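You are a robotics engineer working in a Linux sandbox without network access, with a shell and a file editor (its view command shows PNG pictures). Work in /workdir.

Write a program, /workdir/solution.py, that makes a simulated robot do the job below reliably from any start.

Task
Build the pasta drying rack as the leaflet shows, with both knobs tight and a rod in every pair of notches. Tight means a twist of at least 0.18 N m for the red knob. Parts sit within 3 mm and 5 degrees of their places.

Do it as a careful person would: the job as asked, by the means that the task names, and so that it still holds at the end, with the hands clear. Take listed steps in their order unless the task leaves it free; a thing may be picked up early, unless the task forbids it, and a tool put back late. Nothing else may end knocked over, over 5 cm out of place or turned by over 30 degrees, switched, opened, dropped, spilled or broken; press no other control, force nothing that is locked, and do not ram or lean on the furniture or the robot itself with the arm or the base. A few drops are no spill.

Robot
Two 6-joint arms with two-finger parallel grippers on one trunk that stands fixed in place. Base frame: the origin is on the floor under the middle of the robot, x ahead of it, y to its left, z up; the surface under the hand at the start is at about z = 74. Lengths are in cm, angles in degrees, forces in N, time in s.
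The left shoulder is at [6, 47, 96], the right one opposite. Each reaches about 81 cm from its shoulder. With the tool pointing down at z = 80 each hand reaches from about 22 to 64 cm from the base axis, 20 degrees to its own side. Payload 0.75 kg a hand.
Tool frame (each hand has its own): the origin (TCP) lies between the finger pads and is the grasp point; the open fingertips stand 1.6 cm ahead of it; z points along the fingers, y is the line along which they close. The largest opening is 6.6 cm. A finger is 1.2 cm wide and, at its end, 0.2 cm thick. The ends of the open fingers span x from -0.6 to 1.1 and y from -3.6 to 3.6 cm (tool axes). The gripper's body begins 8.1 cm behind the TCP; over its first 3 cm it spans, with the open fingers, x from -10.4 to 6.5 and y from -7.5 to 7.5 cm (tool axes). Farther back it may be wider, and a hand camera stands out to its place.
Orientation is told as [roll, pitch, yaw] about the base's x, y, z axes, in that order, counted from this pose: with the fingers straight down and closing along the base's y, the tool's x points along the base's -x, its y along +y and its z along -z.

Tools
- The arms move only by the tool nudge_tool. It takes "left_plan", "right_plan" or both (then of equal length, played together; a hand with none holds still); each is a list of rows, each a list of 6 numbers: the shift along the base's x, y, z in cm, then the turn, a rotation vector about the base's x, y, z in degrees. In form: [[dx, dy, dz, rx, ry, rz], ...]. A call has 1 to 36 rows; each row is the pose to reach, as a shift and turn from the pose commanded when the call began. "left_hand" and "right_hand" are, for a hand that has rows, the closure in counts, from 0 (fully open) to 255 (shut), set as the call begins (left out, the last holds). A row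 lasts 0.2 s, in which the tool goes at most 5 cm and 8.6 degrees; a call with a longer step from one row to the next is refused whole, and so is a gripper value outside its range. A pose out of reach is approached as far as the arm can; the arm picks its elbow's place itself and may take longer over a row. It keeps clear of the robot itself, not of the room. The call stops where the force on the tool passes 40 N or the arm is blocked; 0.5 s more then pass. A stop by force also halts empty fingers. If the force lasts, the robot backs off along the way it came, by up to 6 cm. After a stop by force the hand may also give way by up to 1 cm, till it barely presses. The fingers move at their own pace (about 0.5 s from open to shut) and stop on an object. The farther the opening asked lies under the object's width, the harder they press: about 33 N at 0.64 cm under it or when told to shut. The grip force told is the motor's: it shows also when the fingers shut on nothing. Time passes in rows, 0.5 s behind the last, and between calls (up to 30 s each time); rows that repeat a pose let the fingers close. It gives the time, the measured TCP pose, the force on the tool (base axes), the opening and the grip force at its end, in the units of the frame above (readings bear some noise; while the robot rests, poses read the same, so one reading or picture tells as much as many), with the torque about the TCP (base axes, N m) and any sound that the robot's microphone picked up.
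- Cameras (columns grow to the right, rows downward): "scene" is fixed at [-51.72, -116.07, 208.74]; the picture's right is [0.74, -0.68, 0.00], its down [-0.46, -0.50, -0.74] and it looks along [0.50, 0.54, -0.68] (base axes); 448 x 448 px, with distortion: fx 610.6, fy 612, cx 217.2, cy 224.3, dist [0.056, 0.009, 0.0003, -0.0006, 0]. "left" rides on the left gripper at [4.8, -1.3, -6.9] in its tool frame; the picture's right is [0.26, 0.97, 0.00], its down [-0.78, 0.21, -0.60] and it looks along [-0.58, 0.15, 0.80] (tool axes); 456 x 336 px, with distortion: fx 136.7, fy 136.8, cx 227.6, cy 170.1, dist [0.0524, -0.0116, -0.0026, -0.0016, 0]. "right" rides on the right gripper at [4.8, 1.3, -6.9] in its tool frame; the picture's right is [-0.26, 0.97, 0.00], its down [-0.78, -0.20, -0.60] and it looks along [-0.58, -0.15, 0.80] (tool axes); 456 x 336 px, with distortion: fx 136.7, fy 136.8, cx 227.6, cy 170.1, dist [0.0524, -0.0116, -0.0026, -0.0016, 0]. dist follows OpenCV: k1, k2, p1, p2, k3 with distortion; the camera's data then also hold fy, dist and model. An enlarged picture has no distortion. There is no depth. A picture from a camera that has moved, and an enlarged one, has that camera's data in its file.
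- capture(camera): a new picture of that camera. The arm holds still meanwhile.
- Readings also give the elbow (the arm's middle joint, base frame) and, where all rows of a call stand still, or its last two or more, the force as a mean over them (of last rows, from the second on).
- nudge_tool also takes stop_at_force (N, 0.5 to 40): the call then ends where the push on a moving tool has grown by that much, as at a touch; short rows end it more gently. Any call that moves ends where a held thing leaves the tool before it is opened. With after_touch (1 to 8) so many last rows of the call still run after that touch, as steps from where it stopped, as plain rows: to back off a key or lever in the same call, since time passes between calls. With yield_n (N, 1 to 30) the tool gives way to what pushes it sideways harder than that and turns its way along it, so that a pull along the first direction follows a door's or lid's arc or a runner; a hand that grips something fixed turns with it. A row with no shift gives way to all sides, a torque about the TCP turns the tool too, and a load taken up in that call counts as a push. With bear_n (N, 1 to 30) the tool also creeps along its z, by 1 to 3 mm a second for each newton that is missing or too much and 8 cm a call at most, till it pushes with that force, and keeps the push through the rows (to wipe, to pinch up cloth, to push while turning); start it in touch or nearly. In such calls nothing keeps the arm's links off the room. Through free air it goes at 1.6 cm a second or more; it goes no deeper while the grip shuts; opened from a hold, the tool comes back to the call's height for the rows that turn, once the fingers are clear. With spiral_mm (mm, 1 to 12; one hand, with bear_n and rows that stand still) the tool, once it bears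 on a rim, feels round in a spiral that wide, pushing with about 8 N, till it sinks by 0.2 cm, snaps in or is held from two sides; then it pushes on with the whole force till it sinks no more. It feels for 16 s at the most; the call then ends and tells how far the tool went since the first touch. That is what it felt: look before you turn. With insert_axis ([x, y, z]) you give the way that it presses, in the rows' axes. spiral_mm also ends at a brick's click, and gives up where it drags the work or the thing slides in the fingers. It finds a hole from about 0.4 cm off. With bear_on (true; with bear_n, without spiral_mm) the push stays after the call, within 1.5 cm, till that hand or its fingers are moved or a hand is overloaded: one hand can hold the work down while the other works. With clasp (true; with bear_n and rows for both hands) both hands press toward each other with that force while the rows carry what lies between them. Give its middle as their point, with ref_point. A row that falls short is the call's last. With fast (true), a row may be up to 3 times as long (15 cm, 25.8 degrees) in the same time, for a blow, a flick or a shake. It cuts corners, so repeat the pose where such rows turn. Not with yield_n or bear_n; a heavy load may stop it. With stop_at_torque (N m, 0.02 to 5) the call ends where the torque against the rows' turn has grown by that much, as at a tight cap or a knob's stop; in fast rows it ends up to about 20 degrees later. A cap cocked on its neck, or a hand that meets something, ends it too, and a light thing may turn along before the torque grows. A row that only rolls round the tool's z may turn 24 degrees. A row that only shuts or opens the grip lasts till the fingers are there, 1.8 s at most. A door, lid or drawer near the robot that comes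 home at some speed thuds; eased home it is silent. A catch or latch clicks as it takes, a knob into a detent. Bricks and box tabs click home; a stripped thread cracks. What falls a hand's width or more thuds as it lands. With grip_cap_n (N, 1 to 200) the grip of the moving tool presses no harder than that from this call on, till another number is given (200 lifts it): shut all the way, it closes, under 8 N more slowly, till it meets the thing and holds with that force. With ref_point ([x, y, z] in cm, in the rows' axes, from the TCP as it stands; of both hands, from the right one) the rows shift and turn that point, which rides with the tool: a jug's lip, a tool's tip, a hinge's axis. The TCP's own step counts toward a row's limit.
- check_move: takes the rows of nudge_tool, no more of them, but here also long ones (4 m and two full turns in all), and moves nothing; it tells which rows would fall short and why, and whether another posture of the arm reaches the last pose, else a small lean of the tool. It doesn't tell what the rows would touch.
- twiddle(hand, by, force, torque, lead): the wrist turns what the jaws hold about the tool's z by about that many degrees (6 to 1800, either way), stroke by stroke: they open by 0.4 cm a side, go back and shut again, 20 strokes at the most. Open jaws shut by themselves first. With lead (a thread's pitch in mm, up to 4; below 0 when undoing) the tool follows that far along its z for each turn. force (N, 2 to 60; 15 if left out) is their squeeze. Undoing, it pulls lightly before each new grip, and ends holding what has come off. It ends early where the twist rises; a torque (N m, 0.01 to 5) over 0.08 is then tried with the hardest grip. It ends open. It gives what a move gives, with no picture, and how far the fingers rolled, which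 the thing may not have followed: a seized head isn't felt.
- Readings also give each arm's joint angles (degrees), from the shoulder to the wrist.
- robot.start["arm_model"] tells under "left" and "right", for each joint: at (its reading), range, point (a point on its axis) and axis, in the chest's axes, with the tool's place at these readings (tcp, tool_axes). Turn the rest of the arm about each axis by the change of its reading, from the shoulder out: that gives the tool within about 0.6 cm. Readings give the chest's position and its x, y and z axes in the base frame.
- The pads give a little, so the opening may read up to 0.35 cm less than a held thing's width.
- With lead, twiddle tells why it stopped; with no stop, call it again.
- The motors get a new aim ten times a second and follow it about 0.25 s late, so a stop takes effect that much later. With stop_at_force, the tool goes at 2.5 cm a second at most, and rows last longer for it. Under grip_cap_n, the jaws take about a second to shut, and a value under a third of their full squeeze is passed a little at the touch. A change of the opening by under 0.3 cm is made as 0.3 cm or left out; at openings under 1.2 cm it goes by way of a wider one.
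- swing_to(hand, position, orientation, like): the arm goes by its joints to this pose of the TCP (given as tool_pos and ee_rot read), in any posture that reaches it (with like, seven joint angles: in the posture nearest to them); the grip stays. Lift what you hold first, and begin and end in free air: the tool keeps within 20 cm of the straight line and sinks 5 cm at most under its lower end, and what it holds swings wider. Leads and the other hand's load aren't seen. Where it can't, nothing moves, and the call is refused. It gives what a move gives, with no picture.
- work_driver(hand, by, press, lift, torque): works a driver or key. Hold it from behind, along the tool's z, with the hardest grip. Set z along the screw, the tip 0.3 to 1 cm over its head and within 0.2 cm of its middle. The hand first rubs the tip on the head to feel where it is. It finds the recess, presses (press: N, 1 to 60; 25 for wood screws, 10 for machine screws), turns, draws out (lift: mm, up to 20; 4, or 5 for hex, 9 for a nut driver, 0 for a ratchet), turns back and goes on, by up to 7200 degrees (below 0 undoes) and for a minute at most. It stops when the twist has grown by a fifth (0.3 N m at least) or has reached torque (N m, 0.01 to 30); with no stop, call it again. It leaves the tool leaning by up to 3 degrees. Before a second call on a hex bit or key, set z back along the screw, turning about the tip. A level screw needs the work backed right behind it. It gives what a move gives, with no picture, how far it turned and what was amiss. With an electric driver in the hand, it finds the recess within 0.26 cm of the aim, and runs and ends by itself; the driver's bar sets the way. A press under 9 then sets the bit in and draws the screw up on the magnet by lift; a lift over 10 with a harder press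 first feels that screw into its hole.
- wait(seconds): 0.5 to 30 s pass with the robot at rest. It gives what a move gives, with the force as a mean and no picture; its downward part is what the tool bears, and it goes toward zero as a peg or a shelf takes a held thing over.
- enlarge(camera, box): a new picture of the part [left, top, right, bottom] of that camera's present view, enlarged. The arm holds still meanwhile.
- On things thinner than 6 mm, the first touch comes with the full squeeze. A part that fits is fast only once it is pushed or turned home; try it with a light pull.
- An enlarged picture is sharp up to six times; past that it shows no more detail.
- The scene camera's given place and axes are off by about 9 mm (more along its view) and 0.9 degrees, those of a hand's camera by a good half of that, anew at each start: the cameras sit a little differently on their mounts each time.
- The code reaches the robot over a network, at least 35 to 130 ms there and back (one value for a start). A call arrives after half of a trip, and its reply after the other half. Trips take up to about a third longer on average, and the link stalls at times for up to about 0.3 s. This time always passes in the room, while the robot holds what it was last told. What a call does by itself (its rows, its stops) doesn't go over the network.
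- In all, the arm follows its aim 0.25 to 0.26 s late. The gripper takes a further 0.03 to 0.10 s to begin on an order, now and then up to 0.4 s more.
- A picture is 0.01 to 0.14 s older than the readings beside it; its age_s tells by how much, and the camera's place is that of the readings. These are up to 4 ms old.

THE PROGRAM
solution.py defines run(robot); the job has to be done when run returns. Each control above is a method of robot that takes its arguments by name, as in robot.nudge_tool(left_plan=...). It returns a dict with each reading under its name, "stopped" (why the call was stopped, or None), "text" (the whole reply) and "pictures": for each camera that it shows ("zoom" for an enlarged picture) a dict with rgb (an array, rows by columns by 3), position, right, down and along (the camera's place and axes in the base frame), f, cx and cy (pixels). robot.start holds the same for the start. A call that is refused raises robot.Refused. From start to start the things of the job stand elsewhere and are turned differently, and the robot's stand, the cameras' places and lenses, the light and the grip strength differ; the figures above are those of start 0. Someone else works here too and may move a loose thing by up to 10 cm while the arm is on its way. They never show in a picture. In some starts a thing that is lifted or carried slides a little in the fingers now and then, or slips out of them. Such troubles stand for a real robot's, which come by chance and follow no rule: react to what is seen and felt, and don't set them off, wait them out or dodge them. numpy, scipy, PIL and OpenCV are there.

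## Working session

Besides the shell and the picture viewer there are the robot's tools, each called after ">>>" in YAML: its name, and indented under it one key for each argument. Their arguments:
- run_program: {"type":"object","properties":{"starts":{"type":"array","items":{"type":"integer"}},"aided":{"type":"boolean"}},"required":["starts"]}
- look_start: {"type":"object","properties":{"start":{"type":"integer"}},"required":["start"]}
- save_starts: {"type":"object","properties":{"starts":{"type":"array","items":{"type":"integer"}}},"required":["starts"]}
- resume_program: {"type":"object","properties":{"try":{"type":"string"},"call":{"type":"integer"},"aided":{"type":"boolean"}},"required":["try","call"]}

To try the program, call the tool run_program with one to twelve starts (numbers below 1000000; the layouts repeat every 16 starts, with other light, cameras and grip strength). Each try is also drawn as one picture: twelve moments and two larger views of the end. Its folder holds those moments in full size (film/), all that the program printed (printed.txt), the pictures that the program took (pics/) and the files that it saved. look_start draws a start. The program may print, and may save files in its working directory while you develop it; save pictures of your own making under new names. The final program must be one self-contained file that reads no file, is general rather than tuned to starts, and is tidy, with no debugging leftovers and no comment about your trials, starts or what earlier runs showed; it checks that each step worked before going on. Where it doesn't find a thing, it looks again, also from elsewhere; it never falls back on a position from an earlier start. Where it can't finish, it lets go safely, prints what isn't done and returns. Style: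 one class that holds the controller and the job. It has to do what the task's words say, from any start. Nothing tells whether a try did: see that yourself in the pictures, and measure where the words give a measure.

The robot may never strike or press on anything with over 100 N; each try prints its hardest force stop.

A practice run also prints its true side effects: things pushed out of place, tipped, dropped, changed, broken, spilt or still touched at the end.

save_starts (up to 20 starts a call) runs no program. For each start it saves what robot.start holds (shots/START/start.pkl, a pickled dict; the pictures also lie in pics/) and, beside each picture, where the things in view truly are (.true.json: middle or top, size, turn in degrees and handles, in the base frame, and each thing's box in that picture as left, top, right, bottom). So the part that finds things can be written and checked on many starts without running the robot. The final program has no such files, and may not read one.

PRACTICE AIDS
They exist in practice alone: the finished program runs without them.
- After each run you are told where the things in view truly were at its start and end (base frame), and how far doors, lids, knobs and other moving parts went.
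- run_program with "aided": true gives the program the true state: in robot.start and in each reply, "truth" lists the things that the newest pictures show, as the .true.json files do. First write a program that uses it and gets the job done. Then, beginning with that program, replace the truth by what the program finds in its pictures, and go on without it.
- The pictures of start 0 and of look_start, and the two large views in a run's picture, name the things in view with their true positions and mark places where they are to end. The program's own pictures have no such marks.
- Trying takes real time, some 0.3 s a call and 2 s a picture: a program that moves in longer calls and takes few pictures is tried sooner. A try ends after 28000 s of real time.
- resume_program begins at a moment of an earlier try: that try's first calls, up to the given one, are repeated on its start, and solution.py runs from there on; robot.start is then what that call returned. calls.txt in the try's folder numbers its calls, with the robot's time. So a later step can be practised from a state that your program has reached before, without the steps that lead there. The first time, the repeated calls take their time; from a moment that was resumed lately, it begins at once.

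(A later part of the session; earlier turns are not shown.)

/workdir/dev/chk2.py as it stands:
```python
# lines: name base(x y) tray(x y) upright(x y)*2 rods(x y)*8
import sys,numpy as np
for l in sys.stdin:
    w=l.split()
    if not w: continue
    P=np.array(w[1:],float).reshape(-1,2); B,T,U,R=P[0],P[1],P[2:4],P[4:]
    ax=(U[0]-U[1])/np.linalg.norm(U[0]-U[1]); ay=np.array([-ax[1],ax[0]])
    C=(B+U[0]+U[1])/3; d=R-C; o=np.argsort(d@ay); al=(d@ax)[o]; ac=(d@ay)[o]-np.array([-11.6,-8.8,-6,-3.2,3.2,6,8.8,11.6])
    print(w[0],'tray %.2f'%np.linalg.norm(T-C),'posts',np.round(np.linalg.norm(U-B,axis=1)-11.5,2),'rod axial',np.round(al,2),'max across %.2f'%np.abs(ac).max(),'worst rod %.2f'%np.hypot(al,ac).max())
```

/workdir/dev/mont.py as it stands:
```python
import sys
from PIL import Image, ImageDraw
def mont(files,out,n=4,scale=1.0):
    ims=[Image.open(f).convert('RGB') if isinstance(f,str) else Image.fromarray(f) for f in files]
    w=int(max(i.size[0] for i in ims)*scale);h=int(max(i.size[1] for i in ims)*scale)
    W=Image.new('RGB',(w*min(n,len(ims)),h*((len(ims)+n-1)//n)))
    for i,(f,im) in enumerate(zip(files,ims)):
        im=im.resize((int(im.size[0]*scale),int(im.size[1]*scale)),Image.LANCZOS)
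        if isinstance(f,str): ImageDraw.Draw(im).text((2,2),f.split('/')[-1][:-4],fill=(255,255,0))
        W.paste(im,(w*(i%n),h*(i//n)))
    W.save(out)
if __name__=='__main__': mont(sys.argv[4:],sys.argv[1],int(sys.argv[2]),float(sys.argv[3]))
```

View /tmp/m.png

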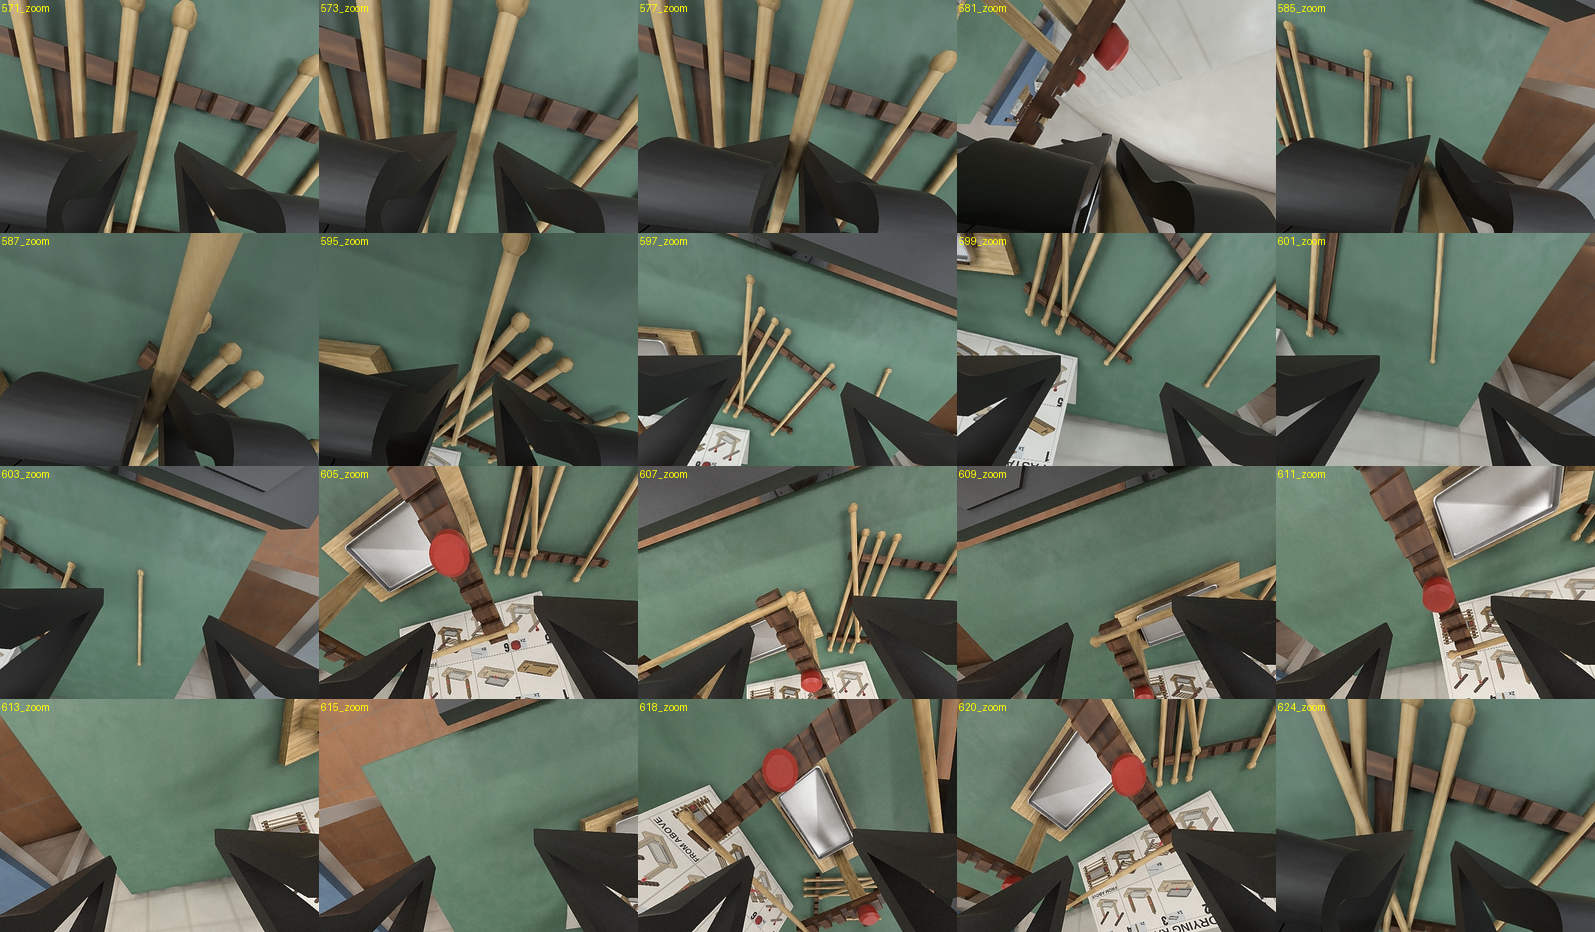

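```bash
cd /workdir; cmp solution.py rack.py && cmp solution.py runs/062_start112/solution.py && echo same
```

```text
same
```

>>> run_program:
  starts: [115,116,117,118,119,120,121,122,123,124,125,130]

```text
start 115: the program ran to its end; ended at 1042 s after 741 calls; force stops 0; side effects: none; picture: runs/063_start115/film.png
truly, at the start (base frame, cm): rack base middle [57.3, -16.6, 75.5], turned 97.0 degrees; flour tray middle [54.6, -57.6, 74.9], turned 38.0 degrees; square upright middle [56.0, -36.3, 75.3], turned -91.0 degrees; notched bearer middle [33.6, -13.9, 74.9], turned -82.0 degrees; square upright middle [51.1, -41.1, 75.3], turned -92.0 degrees; notched bearer middle [42.8, -18.3, 74.9], turned -88.0 degrees; drying rod middle [49.7, 26.5, 75.6], turned -4.0 degrees; drying rod middle [48.4, 41.4, 74.7], turned -28.0 degrees; drying rod middle [49.3, 20.1, 75.6], turned -4.0 degrees; drying rod middle [49.1, 16.9, 75.6], turned -4.0 degrees; drying rod middle [48.9, 13.7, 75.6], turned -4.0 degrees; drying rod middle [48.6, 10.5, 75.6], turned -4.0 degrees; drying rod middle [48.4, 7.3, 75.6], turned -4.0 degrees; drying rod middle [48.2, 4.1, 75.6], turned -4.0 degrees; red knob middle [35.5, -44.0, 75.1], turned 161.0 degrees; red knob middle [36.7, -50.5, 75.1], turned 103.0 degrees
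truly, at the end (base frame, cm): rack base middle [42.4, -18.9, 75.5], turned 107.0 degrees; flour tray middle [42.5, -19.0, 77.5], turned -73.0 degrees; square upright middle [39.0, -7.9, 85.4], turned -72.0 degrees; notched bearer middle [39.0, -7.9, 94.5], turned 17.0 degrees; square upright middle [45.8, -29.8, 85.4], turned -72.0 degrees; notched bearer middle [45.8, -29.9, 94.5], turned 17.0 degrees; drying rod middle [48.1, -17.1, 95.0], turned 107.0 degrees; drying rod middle [39.3, -19.8, 95.0], turned -73.0 degrees; drying rod middle [53.5, -15.4, 95.0], turned -73.0 degrees; drying rod middle [31.3, -22.3, 95.0], turned -73.0 degrees; drying rod middle [50.8, -16.3, 95.0], turned -73.0 degrees; drying rod middle [34.0, -21.5, 95.0], turned -73.0 degrees; drying rod middle [36.6, -20.8, 95.0], turned -73.0 degrees; drying rod middle [45.4, -17.9, 95.0], turned -73.0 degrees; red knob middle [39.0, -7.9, 96.5], turned -58.0 degrees; red knob middle [45.8, -29.8, 96.5], turned -152.0 degrees
The rack is built.

start 116: the program ran to its end; ended at 1012 s after 728 calls; force stops 0; side effects: none; picture: runs/063_start116/film.png
truly, at the start (base frame, cm): rack base middle [43.8, -13.4, 75.5], turned -95.0 degrees; flour tray middle [42.1, -61.3, 74.9], turned -22.0 degrees; square upright middle [45.5, -33.8, 75.3], turned -92.0 degrees; notched bearer middle [24.5, -19.1, 74.9], turned 95.0 degrees; square upright middle [44.2, -43.3, 75.3], turned -117.0 degrees; notched bearer middle [30.9, -17.6, 74.9], turned -85.0 degrees; drying rod middle [40.2, 27.6, 75.6], turned -4.0 degrees; drying rod middle [40.0, 24.4, 75.6], turned -4.0 degrees; drying rod middle [43.6, 39.8, 74.7], turned 161.0 degrees; drying rod middle [39.6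, 18.0, 75.6], turned -4.0 degrees; drying rod middle [39.4, 14.8, 75.6], turned -4.0 degrees; drying rod middle [39.2, 11.7, 75.6], turned -4.0 degrees; drying rod middle [39.0, 8.5, 75.6], turned -4.0 degrees; drying rod middle [38.7, 5.3, 75.6], turned -4.0 degrees; red knob middle [24.5, -56.2, 75.1], turned 82.0 degrees; red knob middle [23.1, -35.7, 75.1], turned 68.0 degrees
truly, at the end (base frame, cm): rack base middle [44.1, -21.2, 75.5], turned -69.0 degrees; flour tray middle [43.9, -21.1, 77.5], turned -69.0 degrees; square upright middle [40.0, -10.4, 85.4], turned -68.0 degrees; notched bearer middle [48.2, -31.9, 94.5], turned -159.0 degrees; square upright middle [48.2, -31.9, 85.4], turned -68.0 degrees; notched bearer middle [40.0, -10.4, 94.5], turned 21.0 degrees; drying rod middle [52.3, -18.0, 95.0], turned -69.0 degrees; drying rod middle [49.7, -19.0, 95.0], turned -69.0 degrees; drying rod middle [41.1, -22.4, 95.0], turned -69.0 degrees; drying rod middle [55.0, -17.0, 95.0], turned -69.0 degrees; drying rod middle [35.9, -24.2, 95.0], turned 111.0 degrees; drying rod middle [33.3, -25.3, 95.0], turned -69.0 degrees; drying rod middle [47.1, -20.0, 95.0], turned -69.0 degrees; drying rod middle [38.5, -23.2, 95.0], turned -69.0 degrees; red knob middle [40.0, -10.4, 96.5], turned -113.0 degrees; red knob middle [48.2, -31.9, 96.5], turned 115.0 degrees
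Setback: bearer 2 is not where it was
Setback: knob 2 has slid in the fingers
Setback: knob 2 has slid in the fingers
The rack is built.

start 117: the program ran to its end; ended at 878 s after 639 calls; force stops 0; side effects: none; picture: runs/063_start117/film.png
truly, at the start (base frame, cm): rack base middle [47.8, -9.2, 75.5], turned -88.0 degrees; flour tray middle [46.2, -50.0, 74.9], turned -70.0 degrees; square upright middle [46.4, -30.6, 75.3], turned -93.0 degrees; notched bearer middle [24.0, -7.8, 74.9], turned -89.0 degrees; square upright middle [40.9, -35.8, 75.3], turned -90.0 degrees; notched bearer middle [30.7, -8.8, 74.9], turned -89.0 degrees; drying rod middle [37.2, 32.1, 75.6], turned -1.0 degrees; drying rod middle [45.6, 40.3, 74.7], turned -175.0 degrees; drying rod middle [37.1, 25.7, 75.6], turned -1.0 degrees; drying rod middle [37.1, 22.5, 75.6], turned -1.0 degrees; drying rod middle [37.0, 19.3, 75.6], turned -1.0 degrees; drying rod middle [36.9, 16.1, 75.6], turned -1.0 degrees; drying rod middle [36.9, 12.9, 75.6], turned -1.0 degrees; drying rod middle [36.8, 9.7, 75.6], turned -1.0 degrees; red knob middle [25.9, -36.5, 75.1], turned -164.0 degrees; red knob middle [24.2, -43.2, 75.1], turned -142.0 degrees
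truly, at the end (base frame, cm): rack base middle [44.1, -20.4, 75.5], turned -74.0 degrees; flour tray middle [44.2, -20.5, 77.5], turned -74.0 degrees; square upright middle [40.8, -9.3, 85.4], turned -72.0 degrees; notched bearer middle [40.8, -9.3, 94.5], turned -164.0 degrees; square upright middle [47.3, -31.4, 85.4], turned -72.0 degrees; notched bearer middle [47.3, -31.4, 94.5], turned -164.0 degrees; drying rod middle [49.8, -18.8, 95.0], turned 106.0 degrees; drying rod middle [47.1, -19.5, 95.0], turned 106.0 degrees; drying rod middle [55.2, -17.2, 95.0], turned -74.0 degrees; drying rod middle [32.9, -23.6, 95.0], turned -74.0 degrees; drying rod middle [52.5, -18.0, 95.0], turned -74.0 degrees; drying rod middle [35.7, -22.9, 95.0], turned -74.0 degrees; drying rod middle [38.3, -22.1, 95.0], turned 106.0 degrees; drying rod middle [41.0, -21.2, 95.0], turned 106.0 degrees; red knob middle [47.3, -31.4, 96.5], turned -34.0 degrees; red knob middle [40.8, -9.3, 96.5], turned -68.0 degrees
The rack is built.

start 118: the program ran to its end; ended at 957 s after 740 calls; force stops 0; side effects: none; picture: runs/063_start118/film.png
truly, at the start (base frame, cm): rack base middle [44.4, 4.7, 75.5], turned -77.0 degrees; flour tray middle [54.9, -38.9, 74.9], turned 107.0 degrees; square upright middle [38.0, -15.7, 75.3], turned -81.0 degrees; notched bearer middle [23.3, 7.3, 74.9], turned -97.0 degrees; square upright middle [34.9, -23.8, 75.3], turned -96.0 degrees; notched bearer middle [30.6, 3.6, 74.9], turned -95.0 degrees; drying rod middle [47.2, 49.1, 75.6], turned -14.0 degrees; drying rod middle [46.4, 46.0, 75.6], turned -14.0 degrees; drying rod middle [45.6, 42.9, 75.6], turned -14.0 degrees; drying rod middle [44.9,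 39.8, 75.6], turned -14.0 degrees; drying rod middle [44.1, 36.7, 75.6], turned -14.0 degrees; drying rod middle [43.4, 33.6, 75.6], turned -14.0 degrees; drying rod middle [42.6, 30.5, 75.6], turned -14.0 degrees; drying rod middle [41.8, 27.4, 75.6], turned -14.0 degrees; red knob middle [23.4, -10.4, 75.1], turned 8.0 degrees; red knob middle [27.7, -32.5, 75.1], turned 135.0 degrees
truly, at the end (base frame, cm): rack base middle [44.1, -21.8, 75.5], turned -76.0 degrees; flour tray middle [44.2, -21.9, 77.5], turned -76.0 degrees; square upright middle [46.8, -33.0, 85.4], turned -165.0 degrees; notched bearer middle [41.3, -10.6, 94.5], turned 14.0 degrees; square upright middle [41.3, -10.6, 85.4], turned -74.0 degrees; notched bearer middle [46.8, -33.0, 94.5], turned 14.0 degrees; drying rod middle [49.9, -20.4, 95.0], turned -76.0 degrees; drying rod middle [38.2, -23.2, 95.0], turned -76.0 degrees; drying rod middle [55.3, -19.1, 95.0], turned -76.0 degrees; drying rod middle [32.8, -24.6, 95.0], turned -76.0 degrees; drying rod middle [52.6, -19.7, 95.0], turned -76.0 degrees; drying rod middle [35.5, -23.9, 95.0], turned -76.0 degrees; drying rod middle [40.9, -22.6, 95.0], turned 104.0 degrees; drying rod middle [47.1, -21.1, 95.0], turned -76.0 degrees; red knob middle [41.3, -10.6, 96.5], turned 24.0 degrees; rod cradle middle [44.5, 38.3, 75.0], turned -104.0 degrees
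Setback: upright 1 slipped out of the right hand
The rack is built.

start 119: the program ran to its end; ended at 984 s after 716 calls; force stops 0; side effects: none; picture: runs/063_start119/film.png
truly, at the start (base frame, cm): rack base middle [52.7, -20.5, 75.5], turned -99.0 degrees; flour tray middle [64.0, -67.8, 74.9], turned 13.0 degrees; square upright middle [52.6, -40.2, 75.3], turned -98.0 degrees; notched bearer middle [31.9, -11.8, 74.9], turned -94.0 degrees; square upright middle [45.8, -49.4, 75.3], turned -80.0 degrees; notched bearer middle [39.5, -18.9, 74.9], turned -90.0 degrees; drying rod middle [52.2, 34.7, 74.7], turned -8.0 degrees; drying rod middle [47.9, 19.2, 75.6], turned 8.0 degrees; drying rod middle [48.4, 16.1, 75.6], turned 8.0 degrees; drying rod middle [48.8, 12.9, 75.6], turned 8.0 degrees; drying rod middle [49.2, 9.7, 75.6], turned 8.0 degrees; drying rod middle [49.6, 6.6, 75.6], turned 8.0 degrees; drying rod middle [50.1, 3.4, 75.6], turned 8.0 degrees; drying rod middle [50.5, 0.2, 75.6], turned 8.0 degrees; red knob middle [37.5, -57.5, 75.1], turned 11.0 degrees; red knob middle [35.2, -36.4, 75.1], turned 7.0 degrees
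truly, at the end (base frame, cm): rack base middle [48.8, -28.6, 75.5], turned -85.0 degrees; flour tray middle [49.0, -28.7, 77.5], turned -85.0 degrees; square upright middle [47.8, -17.1, 85.4], turned -84.0 degrees; notched bearer middle [49.8, -40.0, 94.5], turned -175.0 degrees; square upright middle [49.8, -40.1, 85.4], turned -85.0 degrees; notched bearer middle [47.8, -17.1, 94.5], turned -176.0 degrees; drying rod middle [54.8, -28.0, 95.0], turned -85.0 degrees; drying rod middle [42.8, -29.1, 95.0], turned -85.0 degrees; drying rod middle [37.2, -29.7, 95.0], turned -85.0 degrees; drying rod middle [60.4, -27.6, 95.0], turned -85.0 degrees; drying rod middle [40.0, -29.5, 95.0], turned -85.0 degrees; drying rod middle [57.6, -27.8, 95.0], turned -85.0 degrees; drying rod middle [45.7, -28.8, 95.0], turned -85.0 degrees; drying rod middle [52.0, -28.4, 95.0], turned -85.0 degrees; red knob middle [47.8, -17.1, 96.5], turned 132.0 degrees; red knob middle [49.8, -40.1, 96.5], turned 38.0 degrees
The rack is built.

start 120: the program ran to its end; ended at 1063 s after 831 calls; force stops 0; side effects: none; picture: runs/063_start120/film.png
truly, at the start (base frame, cm): rack base middle [62.4, -9.8, 75.5], turned 85.0 degrees; flour tray middle [57.1, -53.3, 74.9], turned 93.0 degrees; square upright middle [55.0, -30.3, 75.3], turned -100.0 degrees; notched bearer middle [33.0, -22.5, 74.9], turned -84.0 degrees; square upright middle [54.7, -38.7, 75.3], turned -90.0 degrees; notched bearer middle [43.4, -8.7, 74.9], turned -97.0 degrees; drying rod middle [52.6, 31.6, 75.6], turned 3.0 degrees; drying rod middle [52.8, 28.4, 75.6], turned 3.0 degrees; drying rod middle [55.7, 42.4, 74.7], turned -9.0 degrees; drying rod middle [53.1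, 22.0, 75.6], turned 3.0 degrees; drying rod middle [53.2, 18.8, 75.6], turned 3.0 degrees; drying rod middle [53.4, 15.6, 75.6], turned 3.0 degrees; drying rod middle [53.5, 12.4, 75.6], turned 3.0 degrees; drying rod middle [53.7, 9.2, 75.6], turned 3.0 degrees; red knob middle [39.8, -31.2, 75.1], turned -77.0 degrees; red knob middle [50.3, -6.4, 75.1], turned 122.0 degrees
truly, at the end (base frame, cm): rack base middle [50.0, -47.6, 75.5], turned 86.0 degrees; flour tray middle [49.8, -47.5, 77.5], turned 86.0 degrees; square upright middle [49.2, -59.1, 85.4], turned -92.0 degrees; notched bearer middle [49.2, -59.1, 94.5], turned 176.0 degrees; square upright middle [50.7, -36.1, 85.4], turned -92.0 degrees; notched bearer middle [50.7, -36.1, 94.5], turned -5.0 degrees; drying rod middle [41.2, -47.0, 95.0], turned -94.0 degrees; drying rod middle [56.0, -48.0, 95.0], turned 86.0 degrees; drying rod middle [46.8, -47.4, 95.0], turned -94.0 degrees; drying rod middle [61.5, -48.5, 95.0], turned -94.0 degrees; drying rod middle [38.4, -46.7, 95.0], turned -94.0 degrees; drying rod middle [58.8, -48.3, 95.0], turned -94.0 degrees; drying rod middle [44.0, -47.3, 95.0], turned -94.0 degrees; drying rod middle [53.1, -47.9, 95.0], turned -94.0 degrees; red knob middle [49.2, -59.1, 96.5], turned -175.0 degrees; red knob middle [50.7, -36.1, 96.5], turned -156.0 degrees
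Setback: tray 1 seems not to sit
Setback: knob 1 is not where it was
The rack is built.

start 121: the program ran to its end; ended at 987 s after 738 calls; force stops 0; side effects: none; picture: runs/063_start121/film.png
truly, at the start (base frame, cm): rack base middle [41.0, -2.1, 75.5], turned -92.0 degrees; flour tray middle [66.5, -40.6, 74.9], turned -130.0 degrees; square upright middle [43.3, -21.8, 75.3], turned -89.0 degrees; notched bearer middle [24.3, 1.7, 74.9], turned -97.0 degrees; square upright middle [38.2, -28.6, 75.3], turned -84.0 degrees; notched bearer middle [30.8, -1.0, 74.9], turned -90.0 degrees; drying rod middle [37.7, 42.7, 75.6], turned -6.0 degrees; drying rod middle [34.8, 49.3, 74.7], turned 175.0 degrees; drying rod middle [37.0, 36.3, 75.6], turned -6.0 degrees; drying rod middle [36.7, 33.2, 75.6], turned -6.0 degrees; drying rod middle [36.3, 30.0, 75.6], turned -6.0 degrees; drying rod middle [36.0, 26.8, 75.6], turned -6.0 degrees; drying rod middle [35.7, 23.6, 75.6], turned -6.0 degrees; drying rod middle [35.3, 20.4, 75.6], turned -6.0 degrees; red knob middle [24.2, -37.8, 75.1], turned 158.0 degrees; red knob middle [45.2, -48.0, 75.1], turned -121.0 degrees
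truly, at the end (base frame, cm): rack base middle [43.7, -19.7, 75.5], turned -78.0 degrees; flour tray middle [43.9, -19.8, 77.5], turned 102.0 degrees; square upright middle [46.2, -30.9, 85.4], turned -76.0 degrees; notched bearer middle [46.2, -30.9, 94.5], turned -169.0 degrees; square upright middle [41.3, -8.4, 85.4], turned -77.0 degrees; notched bearer middle [41.3, -8.4, 94.5], turned -168.0 degrees; drying rod middle [37.8, -20.9, 95.0], turned 102.0 degrees; drying rod middle [46.8, -19.0, 95.0], turned -78.0 degrees; drying rod middle [52.4, -17.8, 95.0], turned -78.0 degrees; drying rod middle [35.2, -21.5, 95.0], turned -78.0 degrees; drying rod middle [55.1, -17.3, 95.0], turned -78.0 degrees; drying rod middle [32.3, -22.1, 95.0], turned -78.0 degrees; drying rod middle [49.6, -18.4, 95.0], turned 102.0 degrees; drying rod middle [40.6, -20.3, 95.0], turned 102.0 degrees; red knob middle [46.2, -30.9, 96.5], turned -105.0 degrees; rod cradle middle [36.5, 31.6, 75.0], turned -95.0 degrees
Setback: upright 1 is not where it was
Setback: knob 1 has slid in the fingers
The rack is built.

start 122: the program ran to its end; ended at 899 s after 683 calls; force stops 0; side effects: none; picture: runs/063_start122/film.png
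truly, at the start (base frame, cm): rack base middle [47.6, -15.1, 75.5], turned 94.0 degrees; flour tray middle [40.2, -58.0, 74.9], turned -96.0 degrees; square upright middle [53.7, -35.9, 75.3], turned -91.0 degrees; notched bearer middle [27.0, -19.7, 74.9], turned -103.0 degrees; square upright middle [47.7, -42.0, 75.3], turned -91.0 degrees; notched bearer middle [34.7, -12.3, 74.9], turned -89.0 degrees; drying rod middle [42.4, 30.5, 75.6], turned 1.0 degrees; drying rod middle [42.4, 27.3, 75.6], turned 1.0 degrees; drying rod middle [42.5, 24.1, 75.6], turned 1.0 degrees; drying rod middle [42.5, 20.9, 75.6], turned 1.0 degrees; drying rod middle [42.6, 17.7, 75.6], turned 1.0 degrees; drying rod middle [42.6, 14.5, 75.6], turned 1.0 degrees; drying rod middle [42.7, 11.3, 75.6], turned 1.0 degrees; drying rod middle [42.7, 8.1, 75.6], turned 1.0 degrees; red knob middle [36.6, -30.0, 75.1], turned -101.0 degrees; red knob middle [28.6, -48.2, 75.1], turned 102.0 degrees
truly, at the end (base frame, cm): rack base middle [47.8, -29.6, 75.5], turned 97.0 degrees; flour tray middle [48.0, -29.7, 77.5], turned -83.0 degrees; square upright middle [46.5, -18.1, 85.4], turned -82.0 degrees; notched bearer middle [46.5, -18.1, 94.5], turned -174.0 degrees; square upright middle [49.2, -41.0, 85.4], turned -82.0 degrees; notched bearer middle [49.2, -41.0, 94.5], turned 7.0 degrees; drying rod middle [41.9, -30.3, 95.0], turned -83.0 degrees; drying rod middle [53.8, -28.8, 95.0], turned -83.0 degrees; drying rod middle [36.3, -31.0, 95.0], turned -83.0 degrees; drying rod middle [59.4, -28.4, 95.0], turned -83.0 degrees; drying rod middle [56.6, -28.6, 95.0], turned -83.0 degrees; drying rod middle [39.1, -30.7, 95.0], turned -83.0 degrees; drying rod middle [51.1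, -29.2, 95.0], turned -83.0 degrees; drying rod middle [44.7, -29.9, 95.0], turned 97.0 degrees; red knob middle [49.2, -41.0, 96.5], turned 108.0 degrees; red knob middle [46.5, -18.1, 96.5], turned -167.0 degrees
The rack is built.

start 123: the program ran to its end; ended at 1017 s after 747 calls; force stops 0; side effects: none; picture: runs/063_start123/film.png
truly, at the start (base frame, cm): rack base middle [55.5, -1.0, 75.5], turned -82.0 degrees; flour tray middle [63.4, -43.0, 74.9], turned 66.0 degrees; square upright middle [52.4, -22.0, 75.3], turned -88.0 degrees; notched bearer middle [35.0, -1.4, 74.9], turned -90.0 degrees; square upright middle [53.6, -27.7, 75.3], turned -97.0 degrees; notched bearer middle [42.4, 0.3, 74.9], turned -88.0 degrees; drying rod middle [44.8, 40.9, 75.6], turned 1.0 degrees; drying rod middle [61.3, 50.1, 74.7], turned 0.0 degrees; drying rod middle [44.8, 34.5, 75.6], turned 1.0 degrees; drying rod middle [44.9, 31.3, 75.6], turned 1.0 degrees; drying rod middle [44.9, 28.1, 75.6], turned 1.0 degrees; drying rod middle [44.9, 24.9, 75.6], turned 1.0 degrees; drying rod middle [45.0, 21.7, 75.6], turned 1.0 degrees; drying rod middle [45.0, 18.5, 75.6], turned 1.0 degrees; red knob middle [35.1, -18.9, 75.1], turned -122.0 degrees; red knob middle [45.3, -34.2, 75.1], turned 37.0 degrees
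truly, at the end (base frame, cm): rack base middle [47.3, -31.8, 75.5], turned -93.0 degrees; flour tray middle [47.4, -31.9, 77.5], turned -93.0 degrees; square upright middle [47.8, -20.3, 85.4], turned -91.0 degrees; notched bearer middle [46.7, -43.2, 94.5], turned -4.0 degrees; square upright middle [46.7, -43.2, 85.4], turned -91.0 degrees; notched bearer middle [47.8, -20.3, 94.5], turned 177.0 degrees; drying rod middle [53.2, -32.2, 95.0], turned 87.0 degrees; drying rod middle [44.1, -31.6, 95.0], turned -93.0 degrees; drying rod middle [58.9, -32.4, 95.0], turned -93.0 degrees; drying rod middle [35.7, -31.1, 95.0], turned -93.0 degrees; drying rod middle [56.1, -32.2, 95.0], turned -93.0 degrees; drying rod middle [38.5, -31.3, 95.0], turned -93.0 degrees; drying rod middle [50.5, -32.0, 95.0], turned -93.0 degrees; drying rod middle [41.3, -31.5, 95.0], turned -93.0 degrees; red knob middle [47.8, -20.3, 96.5], turned -129.0 degrees; red knob middle [46.7, -43.2, 96.5], turned 126.0 degrees
The rack is built.

start 124: the program ran to its end; ended at 1400 s after 1019 calls; force stops 0; side effects: none; picture: runs/063_start124/film.png
truly, at the start (base frame, cm): rack base middle [42.8, 6.9, 75.5], turned 101.0 degrees; flour tray middle [55.9, -34.8, 74.9], turned -27.0 degrees; square upright middle [42.9, -14.6, 75.3], turned -80.0 degrees; notched bearer middle [23.3, 6.5, 74.9], turned -86.0 degrees; square upright middle [43.0, -21.0, 75.3], turned -89.0 degrees; notched bearer middle [29.1, 6.2, 74.9], turned -94.0 degrees; drying rod middle [48.6, 48.8, 75.6], turned 4.0 degrees; drying rod middle [48.8, 45.6, 75.6], turned 4.0 degrees; drying rod middle [47.7, 57.0, 74.7], turned -175.0 degrees; drying rod middle [49.2, 39.2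, 75.6], turned 4.0 degrees; drying rod middle [49.5, 36.0, 75.6], turned 4.0 degrees; drying rod middle [49.7, 32.8, 75.6], turned 4.0 degrees; drying rod middle [49.9, 29.7, 75.6], turned 4.0 degrees; drying rod middle [50.1, 26.5, 75.6], turned 4.0 degrees; red knob middle [24.8, -23.3, 75.1], turned 26.0 degrees; red knob middle [26.1, -12.3, 75.1], turned 76.0 degrees
truly, at the end (base frame, cm): rack base middle [38.5, -25.8, 75.5], turned 68.0 degrees; flour tray middle [38.6, -26.0, 77.5], turned 68.0 degrees; square upright middle [42.7, -15.1, 85.4], turned -111.0 degrees; notched bearer middle [42.7, -15.1, 94.5], turned -22.0 degrees; square upright middle [34.3, -36.5, 85.4], turned -20.0 degrees; notched bearer middle [34.3, -36.5, 94.5], turned -22.0 degrees; drying rod middle [44.0, -28.2, 95.0], turned -112.0 degrees; drying rod middle [32.9, -23.6, 95.0], turned -112.0 degrees; drying rod middle [35.5, -24.7, 95.0], turned 68.0 degrees; drying rod middle [49.2, -30.3, 95.0], turned -112.0 degrees; drying rod middle [27.8, -21.4, 95.0], turned -112.0 degrees; drying rod middle [46.7, -29.1, 95.0], turned -112.0 degrees; drying rod middle [41.5, -27.0, 95.0], turned -112.0 degrees; drying rod middle [30.3, -22.5, 95.0], turned -112.0 degrees; red knob middle [42.7, -15.1, 96.5], turned -14.0 degrees; red knob middle [34.3, -36.5, 96.5], turned -134.0 degrees
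Setback: bearer 2 slipped out of the right hand
Setback: knob 2 slipped out of the right hand
Setback: knob 2 does not go in
Setback: knob 2 has slid in the fingers
Setback: knob 2 slipped out of the right hand
Setback: no loose knob is in sight
The rack is built.

start 125: the program ran to its end; ended at 996 s after 758 calls; force stops 0; side effects: none; picture: runs/063_start125/film.png
truly, at the start (base frame, cm): rack base middle [49.5, 6.9, 75.5], turned -84.0 degrees; flour tray middle [50.8, -30.5, 74.9], turned -4.0 degrees; square upright middle [45.8, -14.1, 75.3], turned -86.0 degrees; notched bearer middle [29.1, 1.4, 74.9], turned -79.0 degrees; square upright middle [52.6, -19.8, 75.3], turned -85.0 degrees; notched bearer middle [38.2, 6.8, 74.9], turned -92.0 degrees; drying rod middle [44.0, 47.7, 75.6], turned 0.0 degrees; drying rod middle [44.0, 44.5, 75.6], turned 0.0 degrees; drying rod middle [47.2, 52.5, 74.7], turned -4.0 degrees; drying rod middle [44.0, 38.1, 75.6], turned 0.0 degrees; drying rod middle [44.0, 34.9, 75.6], turned 0.0 degrees; drying rod middle [49.7, 60.6, 74.7], turned -7.0 degrees; drying rod middle [44.0, 28.5, 75.6], turned 0.0 degrees; drying rod middle [44.0, 25.3, 75.6], turned 0.0 degrees; red knob middle [35.2, -24.3, 75.1], turned -25.0 degrees; red knob middle [36.9, -35.5, 75.1], turned -135.0 degrees
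truly, at the end (base frame, cm): rack base middle [49.9, -33.6, 75.5], turned -82.0 degrees; flour tray middle [50.0, -33.8, 77.5], turned 98.0 degrees; square upright middle [48.3, -22.2, 85.4], turned -81.0 degrees; notched bearer middle [51.5, -45.0, 94.5], turned 7.0 degrees; square upright middle [51.5, -45.0, 85.4], turned -81.0 degrees; notched bearer middle [48.3, -22.2, 94.5], turned 7.0 degrees; drying rod middle [58.6, -32.5, 95.0], turned 98.0 degrees; drying rod middle [41.2, -34.8, 95.0], turned 98.0 degrees; drying rod middle [43.9, -34.4, 95.0], turned -82.0 degrees; drying rod middle [38.4, -35.2, 95.0], turned -82.0 degrees; drying rod middle [61.4, -32.1, 95.0], turned -82.0 degrees; drying rod middle [46.7, -34.0, 95.0], turned -82.0 degrees; drying rod middle [53.1, -33.2, 95.0], turned 98.0 degrees; drying rod middle [55.8, -32.9, 95.0], turned -82.0 degrees; red knob middle [48.3, -22.2, 96.5], turned 99.0 degrees; red knob middle [51.5, -45.0, 96.5], turned 80.0 degrees
Setback: bearer 2 is not where it was
The rack is built.

start 130: the program ran to its end; ended at 1008 s after 738 calls; force stops 0; side effects: none; picture: runs/063_start130/film.png
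truly, at the start (base frame, cm): rack base middle [58.6, -6.7, 75.5], turned 87.0 degrees; flour tray middle [50.6, -48.8, 74.9], turned 166.0 degrees; square upright middle [53.2, -25.7, 75.3], turned -98.0 degrees; notched bearer middle [29.2, -9.8, 74.9], turned -94.0 degrees; square upright middle [51.8, -35.6, 75.3], turned -99.0 degrees; notched bearer middle [37.7, -11.2, 74.9], turned -85.0 degrees; drying rod middle [54.8, 45.4, 74.7], turned 171.0 degrees; drying rod middle [44.0, 34.5, 75.6], turned 0.0 degrees; drying rod middle [44.0, 31.3, 75.6], turned 0.0 degrees; drying rod middle [44.0, 28.1, 75.6], turned 0.0 degrees; drying rod middle [44.0, 24.9, 75.6], turned 0.0 degrees; drying rod middle [44.0, 21.7, 75.6], turned 0.0 degrees; drying rod middle [39.1, 11.4, 74.7], turned 0.0 degrees; drying rod middle [44.0, 15.3, 75.6], turned 0.0 degrees; red knob middle [46.0, -18.2, 75.1], turned 46.0 degrees; red knob middle [36.8, -34.1, 75.1], turned -7.0 degrees
truly, at the end (base frame, cm): rack base middle [51.5, -47.6, 75.5], turned 76.0 degrees; flour tray middle [51.6, -47.8, 77.5], turned -104.0 degrees; square upright middle [54.3, -36.5, 85.4], turned -102.0 degrees; notched bearer middle [54.3, -36.5, 94.5], turned 165.0 degrees; square upright middle [48.8, -58.8, 85.4], turned -103.0 degrees; notched bearer middle [48.8, -58.8, 94.5], turned -14.0 degrees; drying rod middle [48.4, -46.8, 95.0], turned 76.0 degrees; drying rod middle [57.3, -49.1, 95.0], turned 76.0 degrees; drying rod middle [60.1, -49.8, 95.0], turned -104.0 degrees; drying rod middle [43.0, -45.5, 95.0], turned -104.0 degrees; drying rod middle [62.8, -50.5, 95.0], turned -104.0 degrees; drying rod middle [40.2, -44.9, 95.0], turned -104.0 degrees; drying rod middle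 [54.6, -48.4, 95.0], turned 76.0 degrees; drying rod middle [45.7, -46.1, 95.0], turned -104.0 degrees; red knob middle [54.3, -36.5, 96.5], turned -32.0 degrees; red knob middle [48.8, -58.8, 96.5], turned -179.0 degrees
Setback: upright 1 is not where it was
The rack is built.
```

```bash
cd /workdir; python3 dev/chk2.py <<E
115 42.4 -18.9 42.5 -19.0 39.0 -7.9 45.8 -29.8 48.1 -17.1 39.3 -19.8 53.5 -15.4 31.3 -22.3 50.8 -16.3 34.0 -21.5 36.6 -20.8 45.4 -17.9
116 44.1 -21.2 43.9 -21.1 40.0 -10.4 48.2 -31.9 52.3 -18.0 49.7 -19.0 41.1 -22.4 55.0 -17.0 35.9 -24.2 33.3 -25.3 47.1 -20.0 38.5 -23.2
117 44.1 -20.4 44.2 -20.5 40.8 -9.3 47.3 -31.4 49.8 -18.8 47.1 -19.5 55.2 -17.2 32.9 -23.6 52.5 -18.0 35.7 -22.9 38.3 -22.1 41.0 -21.2
118 44.1 -21.8 44.2 -21.9 46.8 -33.0 41.3 -10.6 49.9 -20.4 38.2 -23.2 55.3 -19.1 32.8 -24.6 52.6 -19.7 35.5 -23.9 40.9 -22.6 47.1 -21.1
119 48.8 -28.6 49.0 -28.7 47.8 -17.1 49.8 -40.1 54.8 -28.0 42.8 -29.1 37.2 -29.7 60.4 -27.6 40.0 -29.5 57.6 -27.8 45.7 -28.8 52.0 -28.4
120 50.0 -47.6 49.8 -47.5 49.2 -59.1 50.7 -36.1 41.2 -47.0 56.0 -48.0 46.8 -47.4 61.5 -48.5 38.4 -46.7 58.8 -48.3 44.0 -47.3 53.1 -47.9
121 43.7 -19.7 43.9 -19.8 46.2 -30.9 41.3 -8.4 37.8 -20.9 46.8 -19.0 52.4 -17.8 35.2 -21.5 55.1 -17.3 32.3 -22.1 49.6 -18.4 40.6 -20.3
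122 47.8 -29.6 48.0 -29.7 46.5 -18.1 49.2 -41.0 41.9 -30.3 53.8 -28.8 36.3 -31.0 59.4 -28.4 56.6 -28.6 39.1 -30.7 51.1 -29.2 44.7 -29.9
123 47.3 -31.8 47.4 -31.9 47.8 -20.3 46.7 -43.2 53.2 -32.2 44.1 -31.6 58.9 -32.4 35.7 -31.1 56.1 -32.2 38.5 -31.3 50.5 -32.0 41.3 -31.5
124 38.5 -25.8 38.6 -26.0 42.7 -15.1 34.3 -36.5 44.0 -28.2 32.9 -23.6 35.5 -24.7 49.2 -30.3 27.8 -21.4 46.7 -29.1 41.5 -27.0 30.3 -22.5
125 49.9 -33.6 50.0 -33.8 48.3 -22.2 51.5 -45.0 58.6 -32.5 41.2 -34.8 43.9 -34.4 38.4 -35.2 61.4 -32.1 46.7 -34.0 53.1 -33.2 55.8 -32.9
130 51.5 -47.6 51.6 -47.8 54.3 -36.5 48.8 -58.8 48.4 -46.8 57.3 -49.1 60.1 -49.8 43.0 -45.5 62.8 -50.5 40.2 -44.9 54.6 -48.4 45.7 -46.1
E
python3 dev/mont.py /tmp/m.png 6 0.66 $(for s in 115 116 117 118 119 120 121 122 123 124 125 130; do ls runs/063_start$s/pics/*_zoom.png | sort -V | tail -2; done); cmp solution.py rack.py && cmp solution.py runs/063_start130/solution.py && echo same; grep -n -E "open\(|pickle|import |truth|print\(" solution.py
```

```text
115 tray 0.17 posts [ 0.01 -0.08] rod axial [ 0.02 -0.04 -0.    0.03  0.03 -0.13 -0.02  0.01] max across 0.11 worst rod 0.17
116 tray 0.21 posts [ 0.05 -0.04] rod axial [ 0.01  0.04  0.03  0.02 -0.08  0.1   0.09 -0.01] max across 0.07 worst rod 0.10
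117 tray 0.19 posts [ 0.08 -0.04] rod axial [-0.1  -0.11 -0.11 -0.02  0.07 -0.04 -0.07  0.05] max across 0.06 worst rod 0.13
118 tray 0.17 posts [0.02 0.04] rod axial [ 0.03 -0.   -0.04  0.02  0.04  0.03 -0.    0.06] max across 0.09 worst rod 0.10
119 tray 0.22 posts [0.04 0.04] rod axial [-0.01  0.03  0.08 -0.08  0.07  0.02 -0.13 -0.09] max across 0.09 worst rod 0.14
120 tray 0.19 posts [0.03 0.02] rod axial [-0.15 -0.03  0.09  0.01  0.1   0.01  0.12  0.15] max across 0.06 worst rod 0.15
121 tray 0.21 posts [-0.02  0.05] rod axial [-0.06 -0.02 -0.06 -0.05  0.    0.01  0.02  0.11] max across 0.09 worst rod 0.11
122 tray 0.21 posts [ 0.07 -0.01] rod axial [-0.2  -0.07  0.06 -0.02  0.04 -0.03 -0.1  -0.07] max across 0.09 worst rod 0.20
123 tray 0.19 posts [ 0.01 -0.08] rod axial [-0.07 -0.01 -0.15 -0.08  0.01 -0.02  0.05  0.11] max across 0.05 worst rod 0.16
124 tray 0.22 posts [-0.01 -0.01] rod axial [-0.28 -0.08 -0.22 -0.02 -0.07  0.    0.08  0.19] max across 0.04 worst rod 0.28
125 tray 0.22 posts [0.01 0.01] rod axial [-0.11 -0.12 -0.13 -0.05  0.05  0.04  0.02  0.01] max across 0.06 worst rod 0.14
130 tray 0.18 posts [-0.05  0.02] rod axial [-0.09 -0.05 -0.04 -0.01  0.06  0.09  0.03 -0.06] max across 0.06 worst rod 0.10
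same
8:from itertools import islice
9:from types import SimpleNamespace
11:import cv2
12:import numpy as np
13:from scipy.linalg import eigvalsh
14:from scipy.sparse.csgraph import shortest_path
15:from scipy.spatial.transform import Rotation
2031:            print(f"Setback: {setback}")
2056:        print(f"Not done: {', '.join(missing)}" if missing else "The rack is built.")
```

View /tmp/m.png

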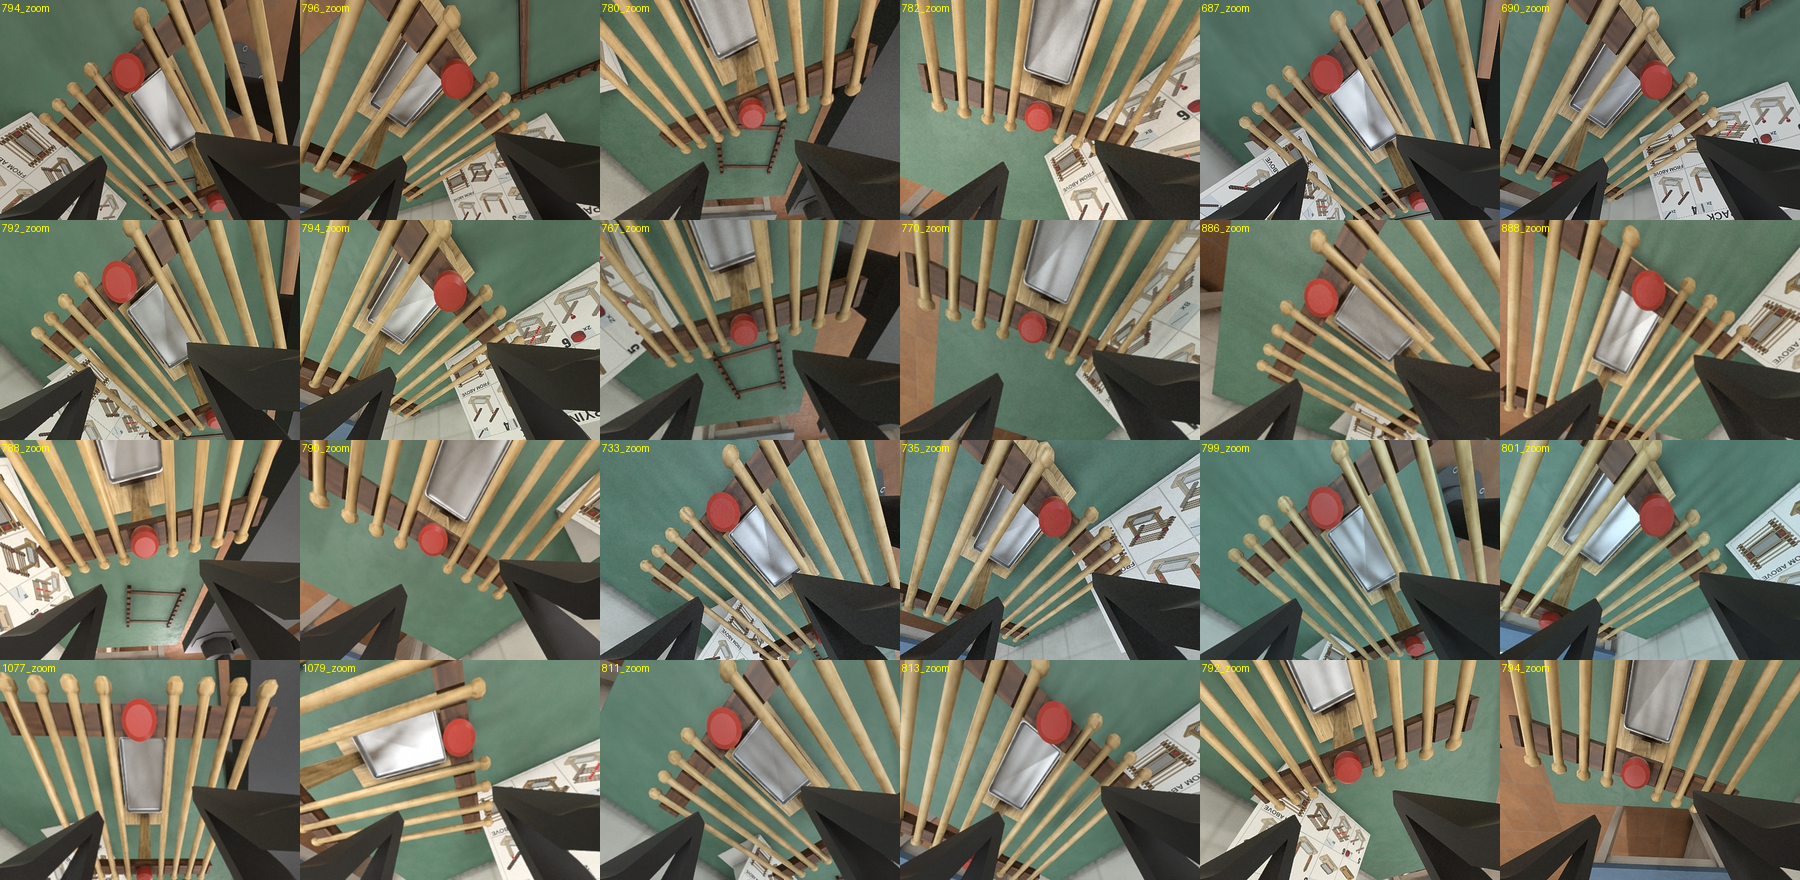

